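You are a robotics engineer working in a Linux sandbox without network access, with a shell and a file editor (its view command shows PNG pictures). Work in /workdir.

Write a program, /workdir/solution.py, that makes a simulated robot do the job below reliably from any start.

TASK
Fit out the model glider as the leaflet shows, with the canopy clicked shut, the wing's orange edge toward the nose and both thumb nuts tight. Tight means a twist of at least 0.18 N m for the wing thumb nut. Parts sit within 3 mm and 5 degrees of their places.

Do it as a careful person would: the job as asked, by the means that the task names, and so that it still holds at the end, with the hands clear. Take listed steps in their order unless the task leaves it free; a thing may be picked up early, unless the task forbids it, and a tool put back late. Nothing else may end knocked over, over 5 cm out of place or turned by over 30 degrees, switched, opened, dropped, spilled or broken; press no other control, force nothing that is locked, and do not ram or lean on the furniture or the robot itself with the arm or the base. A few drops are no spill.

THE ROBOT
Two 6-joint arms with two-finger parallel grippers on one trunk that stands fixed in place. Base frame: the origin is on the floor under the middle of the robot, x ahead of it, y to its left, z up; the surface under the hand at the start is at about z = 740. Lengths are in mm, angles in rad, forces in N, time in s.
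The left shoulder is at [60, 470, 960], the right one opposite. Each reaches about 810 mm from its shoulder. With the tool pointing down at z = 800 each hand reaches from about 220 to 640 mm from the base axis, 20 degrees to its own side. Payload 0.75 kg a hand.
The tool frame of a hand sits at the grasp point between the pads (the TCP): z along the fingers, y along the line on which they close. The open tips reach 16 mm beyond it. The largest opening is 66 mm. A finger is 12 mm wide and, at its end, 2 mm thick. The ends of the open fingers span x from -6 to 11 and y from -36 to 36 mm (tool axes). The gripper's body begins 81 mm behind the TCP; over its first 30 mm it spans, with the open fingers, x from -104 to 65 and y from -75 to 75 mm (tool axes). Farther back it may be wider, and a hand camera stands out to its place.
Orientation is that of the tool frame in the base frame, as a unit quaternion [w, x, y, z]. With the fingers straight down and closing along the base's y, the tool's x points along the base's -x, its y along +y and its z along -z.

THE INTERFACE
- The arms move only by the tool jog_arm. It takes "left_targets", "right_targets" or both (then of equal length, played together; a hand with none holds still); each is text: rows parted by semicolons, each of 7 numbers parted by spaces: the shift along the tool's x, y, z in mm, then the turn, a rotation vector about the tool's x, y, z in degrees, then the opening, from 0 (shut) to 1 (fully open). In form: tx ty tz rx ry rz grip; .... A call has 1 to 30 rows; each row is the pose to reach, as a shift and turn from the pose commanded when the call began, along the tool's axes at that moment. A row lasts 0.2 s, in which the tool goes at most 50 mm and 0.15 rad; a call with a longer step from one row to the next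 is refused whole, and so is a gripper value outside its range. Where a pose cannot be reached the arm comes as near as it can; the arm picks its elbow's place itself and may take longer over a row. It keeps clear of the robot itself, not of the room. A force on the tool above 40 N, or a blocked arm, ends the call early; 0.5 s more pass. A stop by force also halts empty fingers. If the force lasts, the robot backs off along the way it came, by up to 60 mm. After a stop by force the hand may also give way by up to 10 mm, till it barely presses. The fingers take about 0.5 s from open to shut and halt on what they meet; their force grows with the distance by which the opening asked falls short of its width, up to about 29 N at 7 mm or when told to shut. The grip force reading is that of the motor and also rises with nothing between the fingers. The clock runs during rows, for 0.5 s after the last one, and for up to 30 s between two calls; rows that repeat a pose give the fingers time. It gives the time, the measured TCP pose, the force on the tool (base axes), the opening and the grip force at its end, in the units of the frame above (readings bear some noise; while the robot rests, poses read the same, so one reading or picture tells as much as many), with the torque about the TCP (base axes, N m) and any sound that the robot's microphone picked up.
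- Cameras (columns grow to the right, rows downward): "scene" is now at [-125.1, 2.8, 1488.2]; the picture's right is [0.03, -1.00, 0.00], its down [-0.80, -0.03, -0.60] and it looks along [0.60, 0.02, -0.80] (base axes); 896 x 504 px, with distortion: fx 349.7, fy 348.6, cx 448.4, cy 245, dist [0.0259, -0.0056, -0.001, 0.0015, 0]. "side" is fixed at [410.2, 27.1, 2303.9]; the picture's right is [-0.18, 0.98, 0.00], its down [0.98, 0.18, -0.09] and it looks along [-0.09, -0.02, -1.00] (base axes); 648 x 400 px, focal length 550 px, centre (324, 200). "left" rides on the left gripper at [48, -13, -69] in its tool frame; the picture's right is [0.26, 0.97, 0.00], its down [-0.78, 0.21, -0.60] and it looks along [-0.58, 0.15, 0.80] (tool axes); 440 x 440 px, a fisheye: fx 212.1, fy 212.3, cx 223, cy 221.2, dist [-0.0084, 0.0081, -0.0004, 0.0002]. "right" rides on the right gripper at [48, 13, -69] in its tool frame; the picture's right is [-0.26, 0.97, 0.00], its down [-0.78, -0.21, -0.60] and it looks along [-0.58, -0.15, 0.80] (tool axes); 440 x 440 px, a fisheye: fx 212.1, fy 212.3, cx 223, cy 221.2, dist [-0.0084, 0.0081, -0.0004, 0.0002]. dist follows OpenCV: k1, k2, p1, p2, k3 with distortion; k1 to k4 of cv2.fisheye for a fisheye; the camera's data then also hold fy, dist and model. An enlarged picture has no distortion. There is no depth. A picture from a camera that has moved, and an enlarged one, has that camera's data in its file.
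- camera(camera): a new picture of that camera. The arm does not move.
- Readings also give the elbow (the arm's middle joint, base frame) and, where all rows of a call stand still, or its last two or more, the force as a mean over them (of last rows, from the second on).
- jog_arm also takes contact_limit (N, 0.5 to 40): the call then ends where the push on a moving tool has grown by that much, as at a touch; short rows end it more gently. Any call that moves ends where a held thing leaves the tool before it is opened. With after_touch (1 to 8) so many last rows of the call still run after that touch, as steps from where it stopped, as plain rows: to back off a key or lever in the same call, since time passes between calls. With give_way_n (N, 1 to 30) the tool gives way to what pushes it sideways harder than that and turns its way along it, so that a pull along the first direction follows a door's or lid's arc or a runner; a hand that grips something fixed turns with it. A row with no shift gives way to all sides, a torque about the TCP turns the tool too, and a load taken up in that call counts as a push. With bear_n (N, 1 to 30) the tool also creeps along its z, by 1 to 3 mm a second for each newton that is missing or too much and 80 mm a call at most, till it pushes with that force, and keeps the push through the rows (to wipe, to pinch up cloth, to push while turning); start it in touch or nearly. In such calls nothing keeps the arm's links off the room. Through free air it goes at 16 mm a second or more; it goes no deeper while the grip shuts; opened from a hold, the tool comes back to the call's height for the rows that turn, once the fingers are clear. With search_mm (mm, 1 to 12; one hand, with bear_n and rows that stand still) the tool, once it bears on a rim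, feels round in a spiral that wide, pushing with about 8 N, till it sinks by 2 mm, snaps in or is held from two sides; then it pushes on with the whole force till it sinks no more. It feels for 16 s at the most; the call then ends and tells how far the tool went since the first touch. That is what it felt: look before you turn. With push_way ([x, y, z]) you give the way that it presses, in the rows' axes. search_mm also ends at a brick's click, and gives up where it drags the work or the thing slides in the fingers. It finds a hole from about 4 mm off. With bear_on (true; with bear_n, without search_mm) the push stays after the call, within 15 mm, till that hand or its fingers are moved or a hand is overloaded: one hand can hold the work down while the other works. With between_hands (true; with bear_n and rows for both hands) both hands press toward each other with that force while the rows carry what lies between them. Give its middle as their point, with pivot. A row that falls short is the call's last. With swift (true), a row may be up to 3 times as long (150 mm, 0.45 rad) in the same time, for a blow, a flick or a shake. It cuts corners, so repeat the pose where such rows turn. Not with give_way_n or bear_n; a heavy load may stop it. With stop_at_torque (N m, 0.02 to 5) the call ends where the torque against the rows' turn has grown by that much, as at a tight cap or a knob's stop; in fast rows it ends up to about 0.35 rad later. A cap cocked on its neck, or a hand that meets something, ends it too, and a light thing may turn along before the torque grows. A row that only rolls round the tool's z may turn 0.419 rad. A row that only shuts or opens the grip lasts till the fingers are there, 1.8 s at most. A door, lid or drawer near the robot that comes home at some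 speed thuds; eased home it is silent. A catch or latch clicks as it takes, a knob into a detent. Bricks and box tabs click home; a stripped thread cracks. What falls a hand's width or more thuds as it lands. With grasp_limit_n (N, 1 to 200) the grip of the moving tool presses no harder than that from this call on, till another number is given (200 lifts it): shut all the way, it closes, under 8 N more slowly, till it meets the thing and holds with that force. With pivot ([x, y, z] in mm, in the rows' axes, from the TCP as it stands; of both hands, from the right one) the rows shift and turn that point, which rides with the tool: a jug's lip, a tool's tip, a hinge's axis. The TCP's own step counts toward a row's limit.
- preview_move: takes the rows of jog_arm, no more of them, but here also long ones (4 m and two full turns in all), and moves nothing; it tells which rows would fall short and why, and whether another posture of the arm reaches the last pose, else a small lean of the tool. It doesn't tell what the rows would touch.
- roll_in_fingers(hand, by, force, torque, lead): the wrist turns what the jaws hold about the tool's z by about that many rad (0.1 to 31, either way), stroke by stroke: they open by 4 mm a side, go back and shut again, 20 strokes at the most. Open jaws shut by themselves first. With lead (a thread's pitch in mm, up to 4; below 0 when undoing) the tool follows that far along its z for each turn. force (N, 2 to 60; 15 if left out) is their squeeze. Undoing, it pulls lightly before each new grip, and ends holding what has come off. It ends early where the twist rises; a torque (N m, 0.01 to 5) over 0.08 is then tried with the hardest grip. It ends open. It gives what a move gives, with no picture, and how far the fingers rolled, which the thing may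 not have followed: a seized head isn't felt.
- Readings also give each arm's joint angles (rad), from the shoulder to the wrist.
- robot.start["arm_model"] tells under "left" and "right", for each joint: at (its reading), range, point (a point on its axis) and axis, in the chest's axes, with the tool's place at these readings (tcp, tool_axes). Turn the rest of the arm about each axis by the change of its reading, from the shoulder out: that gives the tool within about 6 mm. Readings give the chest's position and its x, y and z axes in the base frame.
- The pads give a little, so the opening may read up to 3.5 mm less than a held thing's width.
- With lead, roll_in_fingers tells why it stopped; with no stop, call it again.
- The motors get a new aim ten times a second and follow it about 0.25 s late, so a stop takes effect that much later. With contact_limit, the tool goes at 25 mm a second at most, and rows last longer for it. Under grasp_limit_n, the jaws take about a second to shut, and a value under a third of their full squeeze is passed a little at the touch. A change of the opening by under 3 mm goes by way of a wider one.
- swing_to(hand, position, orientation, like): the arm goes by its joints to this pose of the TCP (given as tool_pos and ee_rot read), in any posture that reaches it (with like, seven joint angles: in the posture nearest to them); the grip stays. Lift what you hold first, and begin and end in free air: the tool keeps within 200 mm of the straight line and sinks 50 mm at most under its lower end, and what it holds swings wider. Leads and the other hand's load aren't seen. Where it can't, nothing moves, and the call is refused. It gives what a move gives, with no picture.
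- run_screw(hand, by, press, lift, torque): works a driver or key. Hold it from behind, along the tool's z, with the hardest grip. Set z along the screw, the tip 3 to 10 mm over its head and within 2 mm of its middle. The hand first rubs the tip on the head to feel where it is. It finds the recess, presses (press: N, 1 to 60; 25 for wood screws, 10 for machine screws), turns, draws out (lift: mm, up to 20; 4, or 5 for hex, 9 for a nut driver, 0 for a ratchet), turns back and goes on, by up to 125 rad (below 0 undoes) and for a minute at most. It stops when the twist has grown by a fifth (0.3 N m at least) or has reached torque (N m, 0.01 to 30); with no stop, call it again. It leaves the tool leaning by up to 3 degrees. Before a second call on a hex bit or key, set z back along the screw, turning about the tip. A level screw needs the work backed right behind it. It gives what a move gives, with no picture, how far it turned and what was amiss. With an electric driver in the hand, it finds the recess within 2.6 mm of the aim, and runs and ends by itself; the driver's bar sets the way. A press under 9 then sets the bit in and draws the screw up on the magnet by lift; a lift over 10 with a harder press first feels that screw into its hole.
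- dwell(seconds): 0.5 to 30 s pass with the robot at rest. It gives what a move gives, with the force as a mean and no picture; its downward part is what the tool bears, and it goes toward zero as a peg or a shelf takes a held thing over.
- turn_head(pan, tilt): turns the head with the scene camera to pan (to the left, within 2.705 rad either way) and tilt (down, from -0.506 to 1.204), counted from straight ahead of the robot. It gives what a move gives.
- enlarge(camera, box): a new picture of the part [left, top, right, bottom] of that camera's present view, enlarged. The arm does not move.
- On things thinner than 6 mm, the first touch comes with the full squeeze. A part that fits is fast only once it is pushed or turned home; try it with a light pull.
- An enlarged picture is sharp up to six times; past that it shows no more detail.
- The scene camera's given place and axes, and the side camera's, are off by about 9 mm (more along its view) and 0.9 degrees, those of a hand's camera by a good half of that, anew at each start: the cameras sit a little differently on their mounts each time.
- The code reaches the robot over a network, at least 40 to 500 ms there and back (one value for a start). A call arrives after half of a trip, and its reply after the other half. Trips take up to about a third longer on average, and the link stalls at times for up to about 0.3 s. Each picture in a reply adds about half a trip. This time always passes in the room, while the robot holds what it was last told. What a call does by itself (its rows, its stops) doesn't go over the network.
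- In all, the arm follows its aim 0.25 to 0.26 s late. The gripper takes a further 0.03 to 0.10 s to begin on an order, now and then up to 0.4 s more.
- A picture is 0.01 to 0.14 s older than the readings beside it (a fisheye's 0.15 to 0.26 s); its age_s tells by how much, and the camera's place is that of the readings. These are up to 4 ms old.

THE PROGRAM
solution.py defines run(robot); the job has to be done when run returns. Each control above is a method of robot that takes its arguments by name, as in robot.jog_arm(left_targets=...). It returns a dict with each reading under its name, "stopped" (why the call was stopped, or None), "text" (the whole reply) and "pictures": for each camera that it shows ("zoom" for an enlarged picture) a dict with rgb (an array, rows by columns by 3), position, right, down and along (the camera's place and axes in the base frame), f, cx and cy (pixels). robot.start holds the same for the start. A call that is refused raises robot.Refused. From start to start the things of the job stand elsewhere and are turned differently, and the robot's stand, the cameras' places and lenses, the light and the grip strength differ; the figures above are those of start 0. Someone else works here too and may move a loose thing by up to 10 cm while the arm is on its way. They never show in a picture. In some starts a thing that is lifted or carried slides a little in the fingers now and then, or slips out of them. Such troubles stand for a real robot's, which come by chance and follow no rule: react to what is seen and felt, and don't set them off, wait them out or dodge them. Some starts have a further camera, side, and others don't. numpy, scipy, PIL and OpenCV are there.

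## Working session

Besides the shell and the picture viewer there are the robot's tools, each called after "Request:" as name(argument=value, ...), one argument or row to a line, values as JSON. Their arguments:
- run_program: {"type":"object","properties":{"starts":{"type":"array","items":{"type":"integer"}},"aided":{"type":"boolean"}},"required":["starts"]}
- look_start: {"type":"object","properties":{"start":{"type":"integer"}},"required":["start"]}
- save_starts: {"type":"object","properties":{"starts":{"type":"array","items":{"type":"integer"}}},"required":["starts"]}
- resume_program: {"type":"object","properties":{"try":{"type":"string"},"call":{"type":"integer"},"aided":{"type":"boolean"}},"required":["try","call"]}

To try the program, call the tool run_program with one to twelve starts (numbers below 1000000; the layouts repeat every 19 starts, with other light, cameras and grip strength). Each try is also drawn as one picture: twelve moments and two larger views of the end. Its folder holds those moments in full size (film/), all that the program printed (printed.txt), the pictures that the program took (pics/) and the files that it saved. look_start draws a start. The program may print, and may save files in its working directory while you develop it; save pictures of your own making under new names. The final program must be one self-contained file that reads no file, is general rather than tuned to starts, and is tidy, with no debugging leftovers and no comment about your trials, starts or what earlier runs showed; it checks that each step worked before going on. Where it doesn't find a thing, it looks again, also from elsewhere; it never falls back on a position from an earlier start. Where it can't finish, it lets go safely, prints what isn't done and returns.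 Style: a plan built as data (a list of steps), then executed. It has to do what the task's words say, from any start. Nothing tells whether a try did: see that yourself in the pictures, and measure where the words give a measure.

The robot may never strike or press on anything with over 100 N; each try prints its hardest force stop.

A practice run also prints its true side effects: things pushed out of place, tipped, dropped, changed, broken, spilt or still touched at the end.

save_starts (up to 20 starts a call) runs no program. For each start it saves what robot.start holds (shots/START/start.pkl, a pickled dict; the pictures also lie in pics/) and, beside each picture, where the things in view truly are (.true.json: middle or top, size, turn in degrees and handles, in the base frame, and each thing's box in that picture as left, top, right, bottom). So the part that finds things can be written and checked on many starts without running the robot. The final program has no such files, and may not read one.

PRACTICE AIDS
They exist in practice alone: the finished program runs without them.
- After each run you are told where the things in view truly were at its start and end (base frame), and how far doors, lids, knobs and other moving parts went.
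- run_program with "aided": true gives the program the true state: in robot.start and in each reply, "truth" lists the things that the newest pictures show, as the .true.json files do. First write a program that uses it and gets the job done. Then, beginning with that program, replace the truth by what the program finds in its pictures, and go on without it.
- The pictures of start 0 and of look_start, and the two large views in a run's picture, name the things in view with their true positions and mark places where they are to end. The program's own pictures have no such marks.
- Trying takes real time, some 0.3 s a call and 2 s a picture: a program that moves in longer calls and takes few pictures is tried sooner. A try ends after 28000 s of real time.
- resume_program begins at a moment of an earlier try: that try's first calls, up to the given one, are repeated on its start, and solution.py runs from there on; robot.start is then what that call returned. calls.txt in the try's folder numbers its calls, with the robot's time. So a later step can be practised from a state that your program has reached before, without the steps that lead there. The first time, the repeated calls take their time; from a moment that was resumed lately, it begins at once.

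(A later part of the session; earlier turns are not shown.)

Request:
run_program(
  starts=[188,171,175,177,178,181,183,187,186,180,172,173],
)

```text
start 188: the program ran to its end; ended at 1798 s after 988 calls; force stops 0; side effects: none; picture: runs/022_start188/film.png
truly, at the start (base frame, mm): glider fuselage middle [405.0, -37.0, 801.0], turned -90.0 degrees; nose ballast middle [335.0, 362.0, 764.0], turned -166.0 degrees; model battery middle [389.0, 326.0, 764.0], turned -83.0 degrees; flight logger middle [417.0, 414.0, 753.0], turned 138.0 degrees; glider wing middle [295.0, -45.0, 766.0], turned 0.0 degrees; wingtip sensor middle [297.0, -488.0, 751.0], turned 159.0 degrees; wingtip sensor middle [438.0, -440.0, 770.0], turned -109.0 degrees; tailplane middle [435.0, -315.0, 766.0], turned -90.0 degrees; tail fin middle [470.0, -418.0, 789.0], turned -90.0 degrees; glider nose middle [485.0, 303.0, 786.0], turned 89.0 degrees; canopy middle [285.0, 417.0, 756.0], turned -4.0 degrees; wing thumb nut middle [347.0, -529.0, 747.0], turned 134.0 degrees; wing thumb nut middle [285.0, -269.0, 759.0], turned -1.0 degrees; glider kit board middle [395.0, -45.0, 771.0], turned -90.0 degrees
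truly, at the end (base frame, mm): glider fuselage middle [407.0, -62.0, 801.0], turned -96.0 degrees; nose ballast middle [420.0, 62.0, 839.0], turned -96.0 degrees; model battery middle [416.0, 27.0, 839.0], turned -96.0 degrees; flight logger middle [412.0, -11.0, 839.0], turned 84.0 degrees; glider wing middle [406.0, -74.0, 831.0], turned -96.0 degrees; wingtip sensor middle [255.0, -50.0, 846.0], turned 86.0 degrees; wingtip sensor middle [558.0, -82.0, 846.0], turned 23.0 degrees; tailplane middle [391.0, -222.0, 831.0], turned -96.0 degrees; tail fin middle [390.0, -225.0, 872.0], turned -96.0 degrees; glider nose middle [427.0, 127.0, 809.0], turned 174.0 degrees; canopy middle [416.0, 24.0, 843.0], turned 84.0 degrees; wing thumb nut middle [376.0, -72.0, 843.0], turned 137.0 degrees; wing thumb nut middle [436.0, -78.0, 843.0], turned 18.0 degrees; test rod middle [570.0, -710.0, 930.0], turned 95.0 degrees; test rod middle [570.0, -770.0, 930.0], turned 96.0 degrees; test rod middle [570.0, -830.0, 930.0], turned 87.0 degrees
Couldn't push the nose onto its peg: the nose isn't in its place.
The glider is fitted out.

start 171: the program ran to its end; ended at 1563 s after 919 calls; force stops 0; side effects: none; picture: runs/022_start171/film.png
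truly, at the start (base frame, mm): glider fuselage middle [405.0, -37.0, 801.0], turned -90.0 degrees; nose ballast middle [270.0, 368.0, 764.0], turned -4.0 degrees; model battery middle [305.0, 275.0, 764.0], turned -90.0 degrees; flight logger middle [257.0, 415.0, 752.0], turned -2.0 degrees; glider wing middle [295.0, -45.0, 766.0], turned 0.0 degrees; wingtip sensor middle [537.0, -527.0, 748.0], turned -58.0 degrees; wingtip sensor middle [338.0, -345.0, 770.0], turned 101.0 degrees; tailplane middle [435.0, -315.0, 766.0], turned -90.0 degrees; tail fin middle [470.0, -418.0, 789.0], turned -90.0 degrees; glider nose middle [485.0, 303.0, 786.0], turned 89.0 degrees; canopy middle [372.0, 337.0, 768.0], turned 92.0 degrees; wing thumb nut middle [328.0, -530.0, 747.0], turned -116.0 degrees; wing thumb nut middle [561.0, -388.0, 747.0], turned 29.0 degrees; glider kit board middle [395.0, -45.0, 771.0], turned -90.0 degrees
truly, at the end (base frame, mm): glider fuselage middle [391.0, -57.0, 801.0], turned -98.0 degrees; nose ballast middle [409.0, 67.0, 839.0], turned -98.0 degrees; model battery middle [404.0, 31.0, 839.0], turned -98.0 degrees; flight logger middle [399.0, -6.0, 839.0], turned 82.0 degrees; glider wing middle [390.0, -70.0, 831.0], turned -98.0 degrees; wingtip sensor middle [241.0, -40.0, 846.0], turned 71.0 degrees; wingtip sensor middle [542.0, -84.0, 846.0], turned -98.0 degrees; tailplane middle [369.0, -216.0, 831.0], turned -98.0 degrees; tail fin middle [369.0, -219.0, 872.0], turned -98.0 degrees; glider nose middle [418.0, 133.0, 809.0], turned 156.0 degrees; canopy middle [403.0, 29.0, 843.0], turned 82.0 degrees; wing thumb nut middle [360.0, -65.0, 843.0], turned -94.0 degrees; wing thumb nut middle [419.0, -74.0, 843.0],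 turned 6.0 degrees; test rod middle [570.0, -710.0, 930.0], turned 95.0 degrees; test rod middle [570.0, -770.0, 930.0], turned 96.0 degrees; test rod middle [570.0, -830.0, 930.0], turned 87.0 degrees
The glider is fitted out.

start 175: the program ran to its end; ended at 1496 s after 874 calls; force stops 0; side effects: none; picture: runs/022_start175/film.png
truly, at the start (base frame, mm): glider fuselage middle [405.0, -37.0, 801.0], turned -90.0 degrees; nose ballast middle [293.0, 411.0, 753.0], turned -166.0 degrees; model battery middle [305.0, 275.0, 764.0], turned -90.0 degrees; flight logger middle [305.0, 200.0, 764.0], turned -90.0 degrees; glider wing middle [295.0, -45.0, 766.0], turned 0.0 degrees; wingtip sensor middle [352.0, -515.0, 758.0], turned -91.0 degrees; wingtip sensor middle [563.0, -328.0, 758.0], turned -85.0 degrees; tailplane middle [435.0, -315.0, 766.0], turned -90.0 degrees; tail fin middle [470.0, -418.0, 789.0], turned -90.0 degrees; glider nose middle [485.0, 303.0, 786.0], turned 89.0 degrees; canopy middle [389.0, 393.0, 767.0], turned 31.0 degrees; wing thumb nut middle [541.0, -292.0, 750.0], turned 99.0 degrees; wing thumb nut middle [358.0, -369.0, 759.0], turned -66.0 degrees; glider kit board middle [395.0, -45.0, 771.0], turned -90.0 degrees
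truly, at the end (base frame, mm): glider fuselage middle [404.0, -41.0, 801.0], turned -96.0 degrees; nose ballast middle [417.0, 83.0, 839.0], turned 84.0 degrees; model battery middle [413.0, 47.0, 839.0], turned -96.0 degrees; flight logger middle [410.0, 10.0, 839.0], turned 84.0 degrees; glider wing middle [404.0, -53.0, 831.0], turned -96.0 degrees; wingtip sensor middle [253.0, -30.0, 846.0], turned -96.0 degrees; wingtip sensor middle [556.0, -61.0, 846.0], turned -96.0 degrees; tailplane middle [389.0, -201.0, 831.0], turned -96.0 degrees; tail fin middle [389.0, -204.0, 872.0], turned -96.0 degrees; glider nose middle [423.0, 149.0, 809.0], turned 9.0 degrees; canopy middle [413.0, 45.0, 843.0], turned 84.0 degrees; wing thumb nut middle [373.0, -51.0, 843.0], turned 92.0 degrees; wing thumb nut middle [433.0, -57.0, 843.0], turned -8.0 degrees; test rod middle [570.0, -710.0, 930.0], turned 95.0 degrees; test rod middle [570.0, -770.0, 930.0], turned 96.0 degrees; test rod middle [570.0, -830.0, 930.0], turned 87.0 degrees
The glider is fitted out.

start 177: the program ran to its end; ended at 1888 s after 1033 calls; force stops 0; side effects: none; picture: runs/022_start177/film.png
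truly, at the start (base frame, mm): glider fuselage middle [405.0, -37.0, 801.0], turned -90.0 degrees; nose ballast middle [425.0, 374.0, 764.0], turned -47.0 degrees; model battery middle [239.0, 304.0, 758.0], turned 27.0 degrees; flight logger middle [296.0, 417.0, 753.0], turned 171.0 degrees; glider wing middle [295.0, -45.0, 766.0], turned 0.0 degrees; wingtip sensor middle [469.0, -261.0, 770.0], turned 168.0 degrees; wingtip sensor middle [491.0, -498.0, 758.0], turned -151.0 degrees; tailplane middle [435.0, -315.0, 766.0], turned -90.0 degrees; tail fin middle [470.0, -418.0, 789.0], turned -90.0 degrees; glider nose middle [485.0, 303.0, 785.0], turned 88.0 degrees; canopy middle [353.0, 410.0, 765.0], turned -77.0 degrees; wing thumb nut middle [314.0, -523.0, 747.0], turned -30.0 degrees; wing thumb nut middle [572.0, -362.0, 747.0], turned -119.0 degrees; glider kit board middle [395.0, -45.0, 771.0], turned -90.0 degrees; glider leaflet middle [723.0, -45.0, 873.0], turned -84.0 degrees
truly, at the end (base frame, mm): glider fuselage middle [394.0, -54.0, 801.0], turned -98.0 degrees; nose ballast middle [411.0, 70.0, 839.0], turned -98.0 degrees; model battery middle [407.0, 34.0, 839.0], turned 82.0 degrees; flight logger middle [401.0, -4.0, 839.0], turned 82.0 degrees; glider wing middle [392.0, -67.0, 831.0], turned -98.0 degrees; wingtip sensor middle [544.0, -79.0, 846.0], turned 82.0 degrees; wingtip sensor middle [242.0, -38.0, 846.0], turned -158.0 degrees; tailplane middle [371.0, -213.0, 831.0], turned -98.0 degrees; tail fin middle [371.0, -216.0, 872.0], turned -98.0 degrees; glider nose middle [420.0, 134.0, 809.0], turned 172.0 degrees; canopy middle [406.0, 32.0, 843.0], turned -98.0 degrees; wing thumb nut middle [422.0, -71.0, 843.0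], turned 50.0 degrees; wing thumb nut middle [362.0, -62.0, 843.0], turned -29.0 degrees; test rod middle [570.0, -710.0, 930.0], turned 95.0 degrees; test rod middle [570.0, -770.0, 930.0], turned 96.0 degrees; test rod middle [570.0, -830.0, 930.0], turned 87.0 degrees
Couldn't see that all has stayed in place: the sensor isn't in its place.
The glider is fitted out.

start 178: the program ran to its end; ended at 1725 s after 921 calls; force stops 0; side effects: none; picture: runs/022_start178/film.png
truly, at the start (base frame, mm): glider fuselage middle [405.0, -87.0, 801.0], turned -90.0 degrees; nose ballast middle [420.0, 330.0, 764.0], turned -144.0 degrees; model battery middle [286.0, 365.0, 753.0], turned -19.0 degrees; flight logger middle [478.0, 306.0, 764.0], turned 83.0 degrees; glider wing middle [295.0, -95.0, 766.0], turned 0.0 degrees; wingtip sensor middle [552.0, -417.0, 758.0], turned -43.0 degrees; wingtip sensor middle [463.0, -300.0, 770.0], turned -19.0 degrees; tailplane middle [435.0, -365.0, 766.0], turned -90.0 degrees; tail fin middle [470.0, -468.0, 789.0], turned -90.0 degrees; glider nose middle [485.0, 253.0, 785.0], turned 88.0 degrees; canopy middle [350.0, 331.0, 768.0], turned -81.0 degrees; wing thumb nut middle [507.0, -548.0, 747.0], turned -88.0 degrees; wing thumb nut middle [425.0, -496.0, 759.0], turned 113.0 degrees; glider kit board middle [395.0, -95.0, 771.0], turned -90.0 degrees; glider leaflet middle [713.0, -45.0, 873.0], turned -89.0 degrees
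truly, at the end (base frame, mm): glider fuselage middle [405.0, -95.0, 801.0], turned -94.0 degrees; nose ballast middle [413.0, 29.0, 839.0], turned -94.0 degrees; model battery middle [411.0, -7.0, 839.0], turned 86.0 degrees; flight logger middle [408.0, -44.0, 839.0], turned 87.0 degrees; glider wing middle [403.0, -108.0, 831.0], turned -94.0 degrees; wingtip sensor middle [253.0, -91.0, 846.0], turned -33.0 degrees; wingtip sensor middle [556.0, -109.0, 846.0], turned -94.0 degrees; tailplane middle [395.0, -256.0, 831.0], turned -94.0 degrees; tail fin middle [394.0, -259.0, 872.0], turned -94.0 degrees; glider nose middle [417.0, 94.0, 809.0], turned -4.0 degrees; canopy middle [410.0, -9.0, 843.0], turned 86.0 degrees; wing thumb nut middle [374.0, -106.0, 843.0], turned -117.0 degrees; wing thumb nut middle [434.0, -110.0, 843.0], turned 87.0 degrees; test rod middle [570.0, -760.0, 930.0], turned 95.0 degrees; test rod middle [570.0, -820.0, 930.0], turned 96.0 degrees
The glider is fitted out.

start 181: the program ran to its end; ended at 1564 s after 905 calls; force stops 0; side effects: none; picture: runs/022_start181/film.png
truly, at the start (base frame, mm): glider fuselage middle [391.0, 63.0, 801.0], turned -90.0 degrees; nose ballast middle [385.0, 462.0, 764.0], turned -7.0 degrees; model battery middle [284.0, 468.0, 764.0], turned -45.0 degrees; flight logger middle [416.0, 288.0, 764.0], turned -158.0 degrees; glider wing middle [281.0, 54.0, 766.0], turned 0.0 degrees; wingtip sensor middle [403.0, -413.0, 758.0], turned 97.0 degrees; wingtip sensor middle [471.0, -408.0, 758.0], turned -79.0 degrees; tailplane middle [423.0, -215.0, 766.0], turned -90.0 degrees; tail fin middle [459.0, -318.0, 789.0], turned -90.0 degrees; glider nose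 middle [468.0, 404.0, 785.0], turned 89.0 degrees; canopy middle [373.0, 375.0, 768.0], turned -90.0 degrees; wing thumb nut middle [325.0, -409.0, 747.0], turned -32.0 degrees; wing thumb nut middle [582.0, -258.0, 747.0], turned -37.0 degrees; glider kit board middle [381.0, 55.0, 771.0], turned -90.0 degrees; glider leaflet middle [724.0, 45.0, 873.0], turned -90.0 degrees
truly, at the end (base frame, mm): glider fuselage middle [386.0, 60.0, 801.0], turned -90.0 degrees; nose ballast middle [387.0, 184.0, 839.0], turned -90.0 degrees; model battery middle [387.0, 148.0, 839.0], turned -90.0 degrees; flight logger middle [387.0, 110.0, 839.0], turned -90.0 degrees; glider wing middle [385.0, 47.0, 831.0], turned -91.0 degrees; wingtip sensor middle [234.0, 57.0, 846.0], turned 90.0 degrees; wingtip sensor middle [537.0, 54.0, 846.0], turned 88.0 degrees; tailplane middle [385.0, -101.0, 831.0], turned -90.0 degrees; tail fin middle [385.0, -104.0, 872.0], turned -91.0 degrees; glider nose middle [387.0, 249.0, 809.0], turned 180.0 degrees; canopy middle [387.0, 146.0, 843.0], turned -91.0 degrees; wing thumb nut middle [416.0, 47.0, 843.0], turned -112.0 degrees; wing thumb nut middle [356.0, 47.0, 843.0], turned -107.0 degrees; test rod middle [570.0, -610.0, 930.0], turned 95.0 degrees; test rod middle [570.0, -670.0, 930.0], turned 96.0 degrees; test rod middle [570.0, -730.0, 930.0], turned 87.0 degrees
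The glider is fitted out.

start 183: the program ran to its end; ended at 1741 s after 941 calls; force stops 0; side effects: none; picture: runs/022_start183/film.png
truly, at the start (base frame, mm): glider fuselage middle [355.0, -87.0, 801.0], turned -90.0 degrees; nose ballast middle [328.0, 377.0, 752.0], turned 135.0 degrees; model battery middle [193.0, 249.0, 758.0], turned 4.0 degrees; flight logger middle [255.0, 150.0, 764.0], turned -90.0 degrees; glider wing middle [245.0, -95.0, 766.0], turned 0.0 degrees; wingtip sensor middle [401.0, -301.0, 770.0], turned 159.0 degrees; wingtip sensor middle [437.0, -265.0, 770.0], turned -64.0 degrees; tailplane middle [385.0, -365.0, 766.0], turned -90.0 degrees; tail fin middle [420.0, -468.0, 789.0], turned -90.0 degrees; glider nose middle [435.0, 253.0, 786.0], turned 88.0 degrees; canopy middle [340.0, 225.0, 768.0], turned -90.0 degrees; wing thumb nut middle [244.0, -555.0, 747.0], turned -134.0 degrees; wing thumb nut middle [291.0, -557.0, 747.0], turned 101.0 degrees; glider kit board middle [345.0, -95.0, 771.0], turned -90.0 degrees; glider leaflet middle [681.0, -96.0, 873.0], turned -96.0 degrees
truly, at the end (base frame, mm): glider fuselage middle [353.0, -98.0, 801.0], turned -96.0 degrees; nose ballast middle [366.0, 26.0, 839.0], turned 84.0 degrees; model battery middle [362.0, -10.0, 839.0], turned 84.0 degrees; flight logger middle [358.0, -48.0, 839.0], turned 84.0 degrees; glider wing middle [352.0, -111.0, 831.0], turned -96.0 degrees; wingtip sensor middle [202.0, -88.0, 846.0], turned 144.0 degrees; wingtip sensor middle [504.0, -118.0, 846.0], turned -155.0 degrees; tailplane middle [336.0, -259.0, 831.0], turned -95.0 degrees; tail fin middle [336.0, -262.0, 872.0], turned -96.0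 degrees; glider nose middle [373.0, 90.0, 809.0], turned -6.0 degrees; canopy middle [362.0, -12.0, 843.0], turned -96.0 degrees; wing thumb nut middle [321.0, -108.0, 843.0], turned -1.0 degrees; wing thumb nut middle [381.0, -114.0, 843.0], turned 79.0 degrees; test rod middle [520.0, -760.0, 930.0], turned 95.0 degrees; test rod middle [520.0, -820.0, 930.0], turned 96.0 degrees
The glider is fitted out.

start 187: the program ran to its end; ended at 1694 s after 971 calls; force stops 0; side effects: none; picture: runs/022_start187/film.png
truly, at the start (base frame, mm): glider fuselage middle [455.0, 63.0, 801.0], turned -90.0 degrees; nose ballast middle [374.0, 515.0, 752.0], turned 141.0 degrees; model battery middle [484.0, 520.0, 753.0], turned -170.0 degrees; flight logger middle [293.0, 488.0, 752.0], turned 11.0 degrees; glider wing middle [345.0, 55.0, 766.0], turned 0.0 degrees; wingtip sensor middle [576.0, -294.0, 770.0], turned -124.0 degrees; wingtip sensor middle [560.0, -338.0, 770.0], turned 45.0 degrees; tailplane middle [485.0, -215.0, 766.0], turned -90.0 degrees; tail fin middle [520.0, -318.0, 789.0], turned -90.0 degrees; glider nose middle [535.0, 403.0, 786.0], turned 88.0 degrees; canopy middle [440.0, 375.0, 768.0], turned -90.0 degrees; wing thumb nut middle [605.0, -340.0, 747.0], turned -146.0 degrees; wing thumb nut middle [295.0, -275.0, 747.0], turned 131.0 degrees; glider kit board middle [445.0, 55.0, 771.0], turned -90.0 degrees
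truly, at the end (base frame, mm): glider fuselage middle [446.0, 58.0, 801.0], turned -91.0 degrees; nose ballast middle [449.0, 182.0, 839.0], turned 89.0 degrees; model battery middle [448.0, 146.0, 839.0], turned 89.0 degrees; flight logger middle [448.0, 108.0, 839.0], turned 89.0 degrees; glider wing middle [447.0, 45.0, 831.0], turned -91.0 degrees; wingtip sensor middle [295.0, 56.0, 846.0], turned -152.0 degrees; wingtip sensor middle [599.0, 49.0, 846.0], turned 29.0 degrees; tailplane middle [443.0, -103.0, 831.0], turned -91.0 degrees; tail fin middle [443.0, -106.0, 872.0], turned -91.0 degrees; glider nose middle [451.0, 247.0, 809.0], turned 179.0 degrees; canopy middle [448.0, 144.0, 843.0], turned -91.0 degrees; wing thumb nut middle [476.0, 44.0, 843.0], turned -160.0 degrees; wing thumb nut middle [416.0, 46.0, 843.0], turned 112.0 degrees; test rod middle [620.0, -610.0, 930.0], turned 95.0 degrees; test rod middle [620.0, -670.0, 930.0], turned 96.0 degrees; test rod middle [620.0, -730.0, 930.0], turned 87.0 degrees
The glider is fitted out.

start 186: the program ran to its end; ended at 1555 s after 921 calls; force stops 0; side effects: none; picture: runs/022_start186/film.png
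truly, at the start (base frame, mm): glider fuselage middle [405.0, -37.0, 801.0], turned -90.0 degrees; nose ballast middle [276.0, 436.0, 752.0], turned 14.0 degrees; model battery middle [284.0, 298.0, 764.0], turned -161.0 degrees; flight logger middle [270.0, 403.0, 754.0], turned 157.0 degrees; glider wing middle [295.0, -45.0, 766.0], turned 0.0 degrees; wingtip sensor middle [311.0, -305.0, 770.0], turned 27.0 degrees; wingtip sensor middle [262.0, -253.0, 770.0], turned 136.0 degrees; tailplane middle [435.0, -315.0, 766.0], turned -90.0 degrees; tail fin middle [470.0, -418.0, 789.0], turned -90.0 degrees; glider nose middle [485.0, 303.0, 786.0], turned 89.0 degrees; canopy middle [398.0, 403.0, 764.0], turned 165.0 degrees; wing thumb nut middle [570.0, -236.0, 747.0], turned 176.0 degrees; wing thumb nut middle [247.0, -365.0, 752.0], turned 90.0 degrees; glider kit board middle [395.0, -45.0, 771.0], turned -90.0 degrees
truly, at the end (base frame, mm): glider fuselage middle [398.0, -49.0, 801.0], turned -96.0 degrees; nose ballast middle [411.0, 74.0, 839.0], turned 84.0 degrees; model battery middle [407.0, 39.0, 839.0], turned -96.0 degrees; flight logger middle [403.0, 1.0, 839.0], turned -96.0 degrees; glider wing middle [397.0, -62.0, 831.0], turned -96.0 degrees; wingtip sensor middle [549.0, -70.0, 846.0], turned -37.0 degrees; wingtip sensor middle [247.0, -37.0, 846.0], turned 144.0 degrees; tailplane middle [381.0, -209.0, 831.0], turned -96.0 degrees; tail fin middle [381.0, -212.0, 872.0], turned -96.0 degrees; glider nose middle [418.0, 139.0, 809.0], turned -6.0 degrees; canopy middle [407.0, 37.0, 843.0], turned 84.0 degrees; wing thumb nut middle [426.0, -65.0, 843.0], turned 151.0 degrees; wing thumb nut middle [367.0, -59.0, 843.0],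 turned -177.0 degrees; test rod middle [570.0, -710.0, 930.0], turned 95.0 degrees; test rod middle [570.0, -770.0, 930.0], turned 96.0 degrees; test rod middle [570.0, -830.0, 930.0], turned 87.0 degrees
The glider is fitted out.

start 180: the program ran to its end; ended at 1751 s after 1049 calls; force stops 0; side effects: none; picture: runs/022_start180/film.png
truly, at the start (base frame, mm): glider fuselage middle [505.0, 63.0, 801.0], turned -90.0 degrees; nose ballast middle [414.0, 514.0, 752.0], turned 165.0 degrees; model battery middle [467.0, 408.0, 764.0], turned 61.0 degrees; flight logger middle [371.0, 390.0, 764.0], turned 107.0 degrees; glider wing middle [395.0, 55.0, 766.0], turned 0.0 degrees; wingtip sensor middle [418.0, -219.0, 770.0], turned 58.0 degrees; wingtip sensor middle [388.0, -173.0, 770.0], turned 120.0 degrees; tailplane middle [535.0, -215.0, 766.0], turned -90.0 degrees; tail fin middle [570.0, -318.0, 789.0], turned -90.0 degrees; glider nose middle [585.0, 403.0, 786.0], turned 89.0 degrees; canopy middle [506.0, 518.0, 764.0], turned -130.0 degrees; wing thumb nut middle [527.0, -357.0, 759.0], turned -164.0 degrees; wing thumb nut middle [359.0, -418.0, 747.0], turned -114.0 degrees; glider kit board middle [495.0, 55.0, 771.0], turned -90.0 degrees
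truly, at the end (base frame, mm): glider fuselage middle [502.0, 58.0, 801.0], turned -90.0 degrees; nose ballast middle [503.0, 182.0, 839.0], turned 90.0 degrees; model battery middle [503.0, 146.0, 839.0], turned 90.0 degrees; flight logger middle [503.0, 108.0, 839.0], turned -91.0 degrees; glider wing middle [501.0, 45.0, 831.0], turned -90.0 degrees; wingtip sensor middle [653.0, 52.0, 846.0], turned 30.0 degrees; wingtip sensor middle [350.0, 53.0, 846.0], turned 151.0 degrees; tailplane middle [501.0, -102.0, 831.0], turned -90.0 degrees; tail fin middle [501.0, -106.0, 872.0], turned -90.0 degrees; glider nose middle [504.0, 248.0, 809.0], turned 0.0 degrees; canopy middle [503.0, 145.0, 843.0], turned 90.0 degrees; wing thumb nut middle [532.0, 45.0, 843.0], turned 91.0 degrees; wing thumb nut middle [472.0, 45.0, 843.0], turned -22.0 degrees; test rod middle [670.0, -610.0, 930.0], turned 95.0 degrees; test rod middle [670.0, -670.0, 930.0], turned 96.0 degrees; test rod middle [670.0, -730.0, 930.0], turned 87.0 degrees
The glider is fitted out.

start 172: the program ran to its end; ended at 2903 s after 1614 calls; force stops 0; side effects: none; picture: runs/022_start172/film.png
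truly, at the start (base frame, mm): glider fuselage middle [505.0, -87.0, 801.0], turned -90.0 degrees; nose ballast middle [658.0, 332.0, 753.0], turned -57.0 degrees; model battery middle [363.0, 319.0, 764.0], turned -3.0 degrees; flight logger middle [491.0, 239.0, 764.0], turned 102.0 degrees; glider wing middle [395.0, -95.0, 766.0], turned 0.0 degrees; wingtip sensor middle [378.0, -323.0, 770.0], turned -61.0 degrees; wingtip sensor middle [597.0, -292.0, 770.0], turned -89.0 degrees; tailplane middle [535.0, -365.0, 766.0], turned -90.0 degrees; tail fin middle [570.0, -468.0, 789.0], turned -90.0 degrees; glider nose middle [585.0, 253.0, 786.0], turned 89.0 degrees; canopy middle [517.0, 369.0, 764.0], turned 77.0 degrees; wing thumb nut middle [653.0, -359.0, 747.0], turned -157.0 degrees; wing thumb nut middle [342.0, -378.0, 747.0], turned 54.0 degrees; glider kit board middle [495.0, -95.0, 771.0], turned -90.0 degrees
truly, at the end (base frame, mm): glider fuselage middle [512.0, -93.0, 801.0], turned -91.0 degrees; nose ballast middle [514.0, 32.0, 839.0], turned -105.0 degrees; model battery middle [513.0, -4.0, 839.0], turned -90.0 degrees; flight logger middle [513.0, -42.0, 839.0], turned -91.0 degrees; glider wing middle [512.0, -107.0, 831.0], turned -91.0 degrees; wingtip sensor middle [360.0, -96.0, 846.0], turned -31.0 degrees; wingtip sensor middle [664.0, -101.0, 846.0], turned -151.0 degrees; tailplane middle [511.0, -254.0, 831.0], turned -89.0 degrees; tail fin middle [511.0, -257.0, 872.0], turned -89.0 degrees; glider nose middle [514.0, 98.0, 809.0], turned 17.0 degrees; canopy middle [513.0, -7.0, 843.0], turned -90.0 degrees; wing thumb nut middle [542.0, -106.0, 843.0], turned -92.0 degrees; wing thumb nut middle [482.0, -106.0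, 843.0], turned -100.0 degrees
Couldn't put the ballast in its pocket: the ballast slipped out of the fingers.
Couldn't put the wing on its studs: the right hand was stopped on its way (stopped in row 8 (right hand): the held thing left the tool; the commanded pose is now the measured one).
Couldn't tighten the far thumb nut: the nut isn't on its stud.
Couldn't tighten the far thumb nut: can't find the nut.
Couldn't see that all has stayed in place: the nose isn't in its place.
Couldn't see that all has stayed in place: no hand can bring the nose to its place.
Couldn't see that all has stayed in place: no hand can bring the nose to its place.
Not done: see that all has stayed in place.

start 173: the program ran to its end; ended at 1623 s after 921 calls; force stops 0; side effects: none; picture: runs/022_start173/film.png
truly, at the start (base frame, mm): glider fuselage middle [361.0, -86.0, 801.0], turned -90.0 degrees; nose ballast middle [407.0, 318.0, 764.0], turned 119.0 degrees; model battery middle [522.0, 307.0, 753.0], turned 79.0 degrees; flight logger middle [265.0, 370.0, 752.0], turned -21.0 degrees; glider wing middle [251.0, -93.0, 766.0], turned 0.0 degrees; wingtip sensor middle [519.0, -380.0, 758.0], turned -6.0 degrees; wingtip sensor middle [435.0, -569.0, 758.0], turned -26.0 degrees; tailplane middle [389.0, -364.0, 766.0], turned -90.0 degrees; tail fin middle [423.0, -467.0, 789.0], turned -90.0 degrees; glider nose middle [444.0, 254.0, 785.0], turned 88.0 degrees; canopy middle [312.0, 301.0, 768.0], turned 1.0 degrees; wing thumb nut middle [330.0, -569.0, 747.0], turned 75.0 degrees; wing thumb nut middle [242.0, -532.0, 752.0], turned -44.0 degrees; glider kit board middle [351.0, -94.0, 771.0], turned -90.0 degrees; glider leaflet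 middle [669.0, -93.0, 873.0], turned -87.0 degrees
truly, at the end (base frame, mm): glider fuselage middle [358.0, -91.0, 801.0], turned -95.0 degrees; nose ballast middle [368.0, 32.0, 839.0], turned 86.0 degrees; model battery middle [365.0, -3.0, 839.0], turned 86.0 degrees; flight logger middle [363.0, -41.0, 839.0], turned 85.0 degrees; glider wing middle [358.0, -104.0, 831.0], turned -94.0 degrees; wingtip sensor middle [510.0, -108.0, 846.0], turned -34.0 degrees; wingtip sensor middle [207.0, -84.0, 846.0], turned -34.0 degrees; tailplane middle [345.0, -252.0, 831.0], turned -94.0 degrees; tail fin middle [345.0, -255.0, 872.0], turned -94.0 degrees; glider nose middle [373.0, 98.0, 809.0], turned -4.0 degrees; canopy middle [365.0, -5.0, 843.0], turned 85.0 degrees; wing thumb nut middle [387.0, -107.0, 843.0], turned 60.0 degrees; wing thumb nut middle [327.0, -102.0, 843.0], turned 97.0 degrees; test rod middle [520.0, -760.0, 930.0], turned 95.0 degrees; test rod middle [520.0, -820.0, 930.0], turned 96.0 degrees
The glider is fitted out.
```

```bash
cd /workdir && ls runs | tail -15 && wc -l src/*.py && cat dev/lg.sh
```

```text
021_start167
021_start169
021_start170
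022_start171
022_start172
022_start173
022_start175
022_start177
022_start178
022_start180
022_start181
022_start183
022_start186
022_start187
022_start188
   225 src/a_geometry.py
   116 src/b_models.py
   324 src/c_vision.py
   321 src/d_arm.py
   199 src/e_parts.py
   204 src/f_world.py
   179 src/h_routes.py
   313 src/i_finding.py
   545 src/j_skills.py
   100 src/k_nuts.py
   134 src/l_plan.py
  2660 total
#!/bin/bash
grep -v -E "TEXT stop" /workdir/runs/$1/log.txt | sed -E 's/ +/ /g; s/; the commanded pose is now the measured one/; CMD=M/; s/jog_arm stopped in //; s/ \(the readings are from after the stop\)//; s/np.float64//g'
```

```bash
cd /workdir && for r in $(ls runs | grep '^022_start' | grep -v png); do echo "== $r"; dev/lg.sh $r | grep -E "TROUBLE|DEVERR|Not done" | cut -c1-200 | head -12; done
```

```text
== 022_start171
== 022_start172
[52 97] TROUBLE Trouble('the ballast slipped out of the fingers')
[537 869] TROUBLE Trouble('the right hand was stopped on its way (stopped in row 8 (right hand): the held thing left the tool; CMD=M)')
[661 1075] TROUBLE Trouble("the nut isn't on its stud")
[757 1250] TROUBLE Trouble("can't find the nut")
[1564 2801] TROUBLE Trouble("the nose isn't in its place")
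[1584 2839] TROUBLE Trouble('no hand can bring the nose to its place')
[1604 2877] TROUBLE Trouble('no hand can bring the nose to its place')
== 022_start173
== 022_start175
== 022_start177
[940 1731] TROUBLE Trouble("the sensor isn't in its place")
== 022_start178
== 022_start180
== 022_start181
== 022_start183
== 022_start186
== 022_start187
== 022_start188
[290 454] TROUBLE Trouble("the nose isn't in its place")
```

```bash
cd /workdir && cat src/l_plan.py src/k_nuts.py
```

```text
# ---------------------------------------------------------------- the plan

SADDLE = (-5,)
CANOPY_TOP = (65, 95)

BLOCK_SEATS = [Seat(name, shift(0, y, DECK), 8, spot=(0, 0, 24)) for name, y in (("ballast", 132.5), ("battery", 96.5), ("logger", 58.5))]
CANOPY_SEAT = Seat("canopy", shift(0, 94.5, DECK), 8, overrun=9, spot=(0, 0, 32))
NOSE_SEAT = Seat("nose", shift(0, 172, AXIS) @ turn(X, -90 * DEG), 24, overrun=7, props=SADDLE)
TAILPLANE_SEAT = Seat("tailplane", shift(0, -153, DECK), 20, rest=3, overrun=0, spot=(0, 0, 8), props=CANOPY_TOP)
FIN_SEAT = Seat("fin", shift(0, -153, DECK + 8), 12, overrun=3, props=CANOPY_TOP)
WING_SEAT = Seat("wing", shift(0, -5, DECK), 24, rest=10, overrun=0, spot=(0, 0, 9))
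NUT_SEATS = [Seat("nut", shift(x, -5, DECK + 9), 15, rest=5, overrun=1) for x in (30, -30)]
SENSOR_SEATS = [Seat("sensor", shift(x, 3, DECK + 1), 8, props=CANOPY_TOP + SADDLE) for x in (152, -152)]


def recover(world):
    """Frees the hands after a step went wrong and makes sure of the glider's place."""
    for hand in world.hands.values():
        hand.relax()
        if hand.holding and hand.gap < max(2.0, 0.5 * hand.held_gap):
            hand.holding.lose(hand.pose()[:3, 3])
            hand.holding = None
        if not hand.holding:
            hand.grip(max(hand.opening, min(hand.gap + 12, FULL_GAP)))
        if hand.pose()[2, 3] < 130:
            hand.go(raised(hand.pose(), 35), step=10)
    for hand in world.hands.values():
        if hand.holding:
            make_way_for(world, hand)
            set_down(world, hand)
    world.disturb(5, 3)
    find_glider(world)


def make_room_for(world, *seats):
    clear_the_way(world, [Body(KINDS[seat.name].shape, world.seat_pose(seat)) for seat in seats])


def refit_blocks(world, canopy_seat):
    """Takes off a canopy that wouldn't shut and sees to the blocks under it."""
    canopy = next(part for part in world.parts if part.name == canopy_seat.name)
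    if canopy.seat:
        return
    for _ in range(3):
        if canopy.T is not None and canopy.middle()[2] > AXIS:
            put_aside(world, canopy, world.relief(canopy))
    for seat in BLOCK_SEATS:
        fit_to_seat(world, seat)


def check_canopy(world, seat):
    """Shuts the canopy again if it has been heard to spring open."""
    if not canopy_is_shut(world):
        fit_to_seat(world, seat)


def look_over(world, *seats):
    """Fits again what has been found out of place, then checks that every one of the seats is still filled."""
    for seat in [seat for seat in seats if not occupant(world, seat)] + list(seats):
        fit_to_seat(world, seat)


def withdraw(world):
    """Opens the hands, putting down what they hold, and takes them clear of the work."""
    for hand in world.hands.values():
        if hand.holding:
            set_down(world, hand)
        if hand.calibration:
            park(world, hand)


# The remedy is run, with the same arguments, before a step is tried again.
# The job goes on without a step that is only a help.
Step = namedtuple("Step", "title skill arguments remedy only_a_help", defaults=((), None, False))

PLAN = [
    Step("find the kit", find_kit),
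    Step("see where the parts lie", survey),
    *[Step(f"put the {seat.name} in its pocket", fit_to_seat, (seat,)) for seat in BLOCK_SEATS],
    Step("click the canopy shut", fit_to_seat, (CANOPY_SEAT,), refit_blocks),
    Step("push the nose onto its peg", fit_to_seat, (NOSE_SEAT,)),
    Step("see that the canopy is still shut", check_canopy, (CANOPY_SEAT,), refit_blocks),
    Step("make room for tail and wing", make_room_for, (TAILPLANE_SEAT, FIN_SEAT, WING_SEAT), only_a_help=True),
    Step("put the tailplane on its pins", fit_to_seat, (TAILPLANE_SEAT,)),
    Step("push the fin on", fit_to_seat, (FIN_SEAT,)),
    Step("put the wing on its studs", fit_to_seat, (WING_SEAT,)),
    Step("bring the far wing within reach", bring_within_reach, (NUT_SEATS[0], SENSOR_SEATS[0]), only_a_help=True),
    Step("put the far thumb nut on", fit_to_seat, (NUT_SEATS[0],), bring_within_reach),
    Step("tighten the far thumb nut", tighten, (NUT_SEATS[0],), bring_within_reach),
    Step("put the near thumb nut on", fit_to_seat, (NUT_SEATS[1],), bring_within_reach),
    Step("tighten the near thumb nut", tighten, (NUT_SEATS[1],), bring_within_reach),
    Step("bring the wingtips within reach", bring_within_reach, SENSOR_SEATS, only_a_help=True),
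    Step("put the far wingtip sensor in", fit_to_seat, (SENSOR_SEATS[0],), bring_within_reach),
    Step("put the near wingtip sensor in", fit_to_seat, (SENSOR_SEATS[1],), bring_within_reach),
    Step("put the glider back where it stood", put_glider_back, only_a_help=True),
    Step("see that all has stayed in place", look_over, (NOSE_SEAT, CANOPY_SEAT, FIN_SEAT, *SENSOR_SEATS)),
    Step("take the hands clear", withdraw),
]
ATTEMPTS = 4


def attempt(world, skill, *arguments):
    """Runs a skill. Returns what went wrong, if anything did."""
    try:
        skill(world, *arguments)
    except Exception as trouble:
        return str(trouble) or type(trouble).__name__
    return None


def carry_out(world, step):
    """Tries a step till it works, tidying up after each failure. Returns the last trouble if it never does."""
    for number in range(ATTEMPTS):
        if number and step.remedy and attempt(world, step.remedy, *step.arguments):
            attempt(world, recover)
        trouble = attempt(world, step.skill, *step.arguments)
        if not trouble:
            break
        print(f"Couldn't {step.title}: {trouble}.")
        if world.base is not None:
            attempt(world, recover)
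    return trouble


def run(robot):
    world = World(robot)
    for number, step in enumerate(PLAN):
        if carry_out(world, step) and not step.only_a_help:
            if world.glider_home is not None:
                attempt(world, put_glider_back)
            attempt(world, withdraw)
            print("Not done: " + "; ".join(left.title for left in PLAN[number:-1]) + ".")
            return
    print("The glider is fitted out.")
# ---------------------------------------------------------------- tightening the nuts

STROKE_ANGLES = np.arange(0, 720, 7.5) * DEG
LONGEST_STROKE = 270 * DEG
NUT_WIDTH = 25.5
NUT_OPENING = 44.0
NUT_PITCH = 1.0
# The fingertips reach down to this height on the nut, which lies between their middle and the wrist's roll axis.
NUT_GRIP_HEIGHT = 7.0
NUT_GRIP_OFFSET = 2.0
NUT_TURNS = 8
# The twist that is asked for, in N m.
TIGHT = 0.18


def plan_strokes(world, nut):
    """The hand, and its poses in the seat's frame, for the longest stroke that turns a nut clockwise."""
    relief, axes, options = world.relief(nut), world.seat_pose(nut.seat), []
    for hand, lean in itertools.product(world.hands.values(), np.arange(-42, 43, 6) * DEG):
        grips = np.array([shift(0, 0, NUT_GRIP_HEIGHT + 3) @ turn(Z, -a) @ turn(Y, np.pi + lean) @ shift(NUT_GRIP_OFFSET, 0, 3)
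                          for a in STROKE_ANGLES])
        good = working_cost(hand, axes @ grips, (NUT_WIDTH, NUT_OPENING), relief) < MARGINAL
        good[1:] &= np.abs(np.diff(hand.calibration.joints(axes @ grips), axis=0)).max(1) < 0.5
        for run in np.split(np.arange(len(good)), np.flatnonzero(~good)):
            run = run[good[run]]
            spare = max(len(run) - 1 - round(LONGEST_STROKE / STROKE_ANGLES[1]), 0)
            run = run[spare // 2:len(run) - (spare + 1) // 2]
            if len(run) > 4:
                options.append((np.log(len(run)) - 2.5 * abs(lean) - 0.02 * strain(hand, axes @ grips[run]).mean(), hand, grips[run]))
    if not options:
        raise Trouble("no hand can turn the nut")
    return max(options, key=lambda o: o[0])[1:]


def pull_tight(hand, axes):
    """Turns a nut that resists on in small steps, till it is well past tight or the fingers slip. Returns the twist that it took."""
    friction, twists, most = np.mean(hand.idle_twists), [0.0, 0.0], 0.0
    for _ in range(30):
        twists.append(hand.twist(axes[:3, 2]) - friction)
        twist = max(np.mean(twists[-3:]), twists[-1] - 0.07)
        most = max(most, twist)
        if twist > TIGHT + 0.08 or most > max(twist, TIGHT) + 0.04:
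            break
        if hand.gap < hand.held_gap - 2 or hand.wring(axes[:3, 3], axes[:3, 2], 0.025):
            break
    return most


def turn_nut(world, hand, seat, grips, out, snug):
    """One stroke: grips the nut, turns it till it resists or the stroke ends, opens and turns back.

    A snug nut has resisted before. Returns the angle of the stroke and the twist that the nut took.
    """
    axes = world.seat_pose(seat, out)
    hand.settle(axes @ grips[0], unit((axes @ grips[0])[:3, 1]), 1.0, 4)
    hand.grip(0)
    if not NUT_WIDTH - 5 < hand.gap < NUT_WIDTH + 3:
        raise Trouble("the fingers missed the nut")
    hand.held_gap, path = hand.gap, hand.calibration.joints(axes @ grips)
    path += hand.joints - path[0]
    if snug or hand.trace(path, 7 if out > 1.2 else 3, stop_at_torque=0.15) or hand.twist(Z) > 0.26:
        twist = pull_tight(hand, axes @ shift(0, 0, 10))
    else:
        twist = 0.0
        hand.idle_twists.append(abs(hand.twist(Z)))
    passed = np.abs(path - hand.joints).max(1).argmin()
    hand.grip(NUT_OPENING)
    hand.trace(path[max(passed, 1)::-1], 7, rest=1)
    world.disturb()
    return STROKE_ANGLES[passed], twist


def tighten(world, seat):
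    """Screws a nut down stroke by stroke, watching it sink, and pulls it tight."""
    if not occupant(world, seat):
        fit_to_seat(world, seat)
    nut, out, twist, margin = occupant(world, seat), None, 0.0, 0.04
    hand, grips = plan_strokes(world, nut)
    make_way_for(world, hand)
    travel(world, hand, world.seat_pose(seat, 22) @ grips[0], opening=NUT_OPENING, rest=1)
    for _ in range(int(NUT_TURNS * 2 * np.pi / STROKE_ANGLES[len(grips) - 1]) + 4):
        seen = measure_seating(world, hand, nut)
        if seen.support < 0.3:
            nut.lose(nut.middle())
            raise Trouble("the nut isn't on its stud")
        if twist > TIGHT + margin:
            break
        # Fingers that slip on the nut time and again can't do much more than is asked for.
        margin = max(margin - 0.015 * (twist > TIGHT), 0)
        out = np.clip(seen.out, 0, seat.rest + 1) if out is None else np.clip(seen.out, max(out - 1, 0), out + 0.5)
        if np.linalg.norm(hand.miss(world.seat_pose(seat, out) @ grips[0], Z)[0]) > 5:
            hand.go(world.seat_pose(seat, out + 1) @ grips[0], step=7, rest=1)
        angle, twist = turn_nut(world, hand, seat, grips, out, twist > 0.1)
        out = max(out - NUT_PITCH * angle / (2 * np.pi), 0)
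    hand.go(raised(hand.pose(), 30), step=10)
    hand.grip(FULL_GAP)
    if twist <= TIGHT + margin:
        raise Trouble("the nut doesn't get tight")
    if min(out, seen.out) > 1.5:
        raise Trouble("the nut jams above the wing")
```

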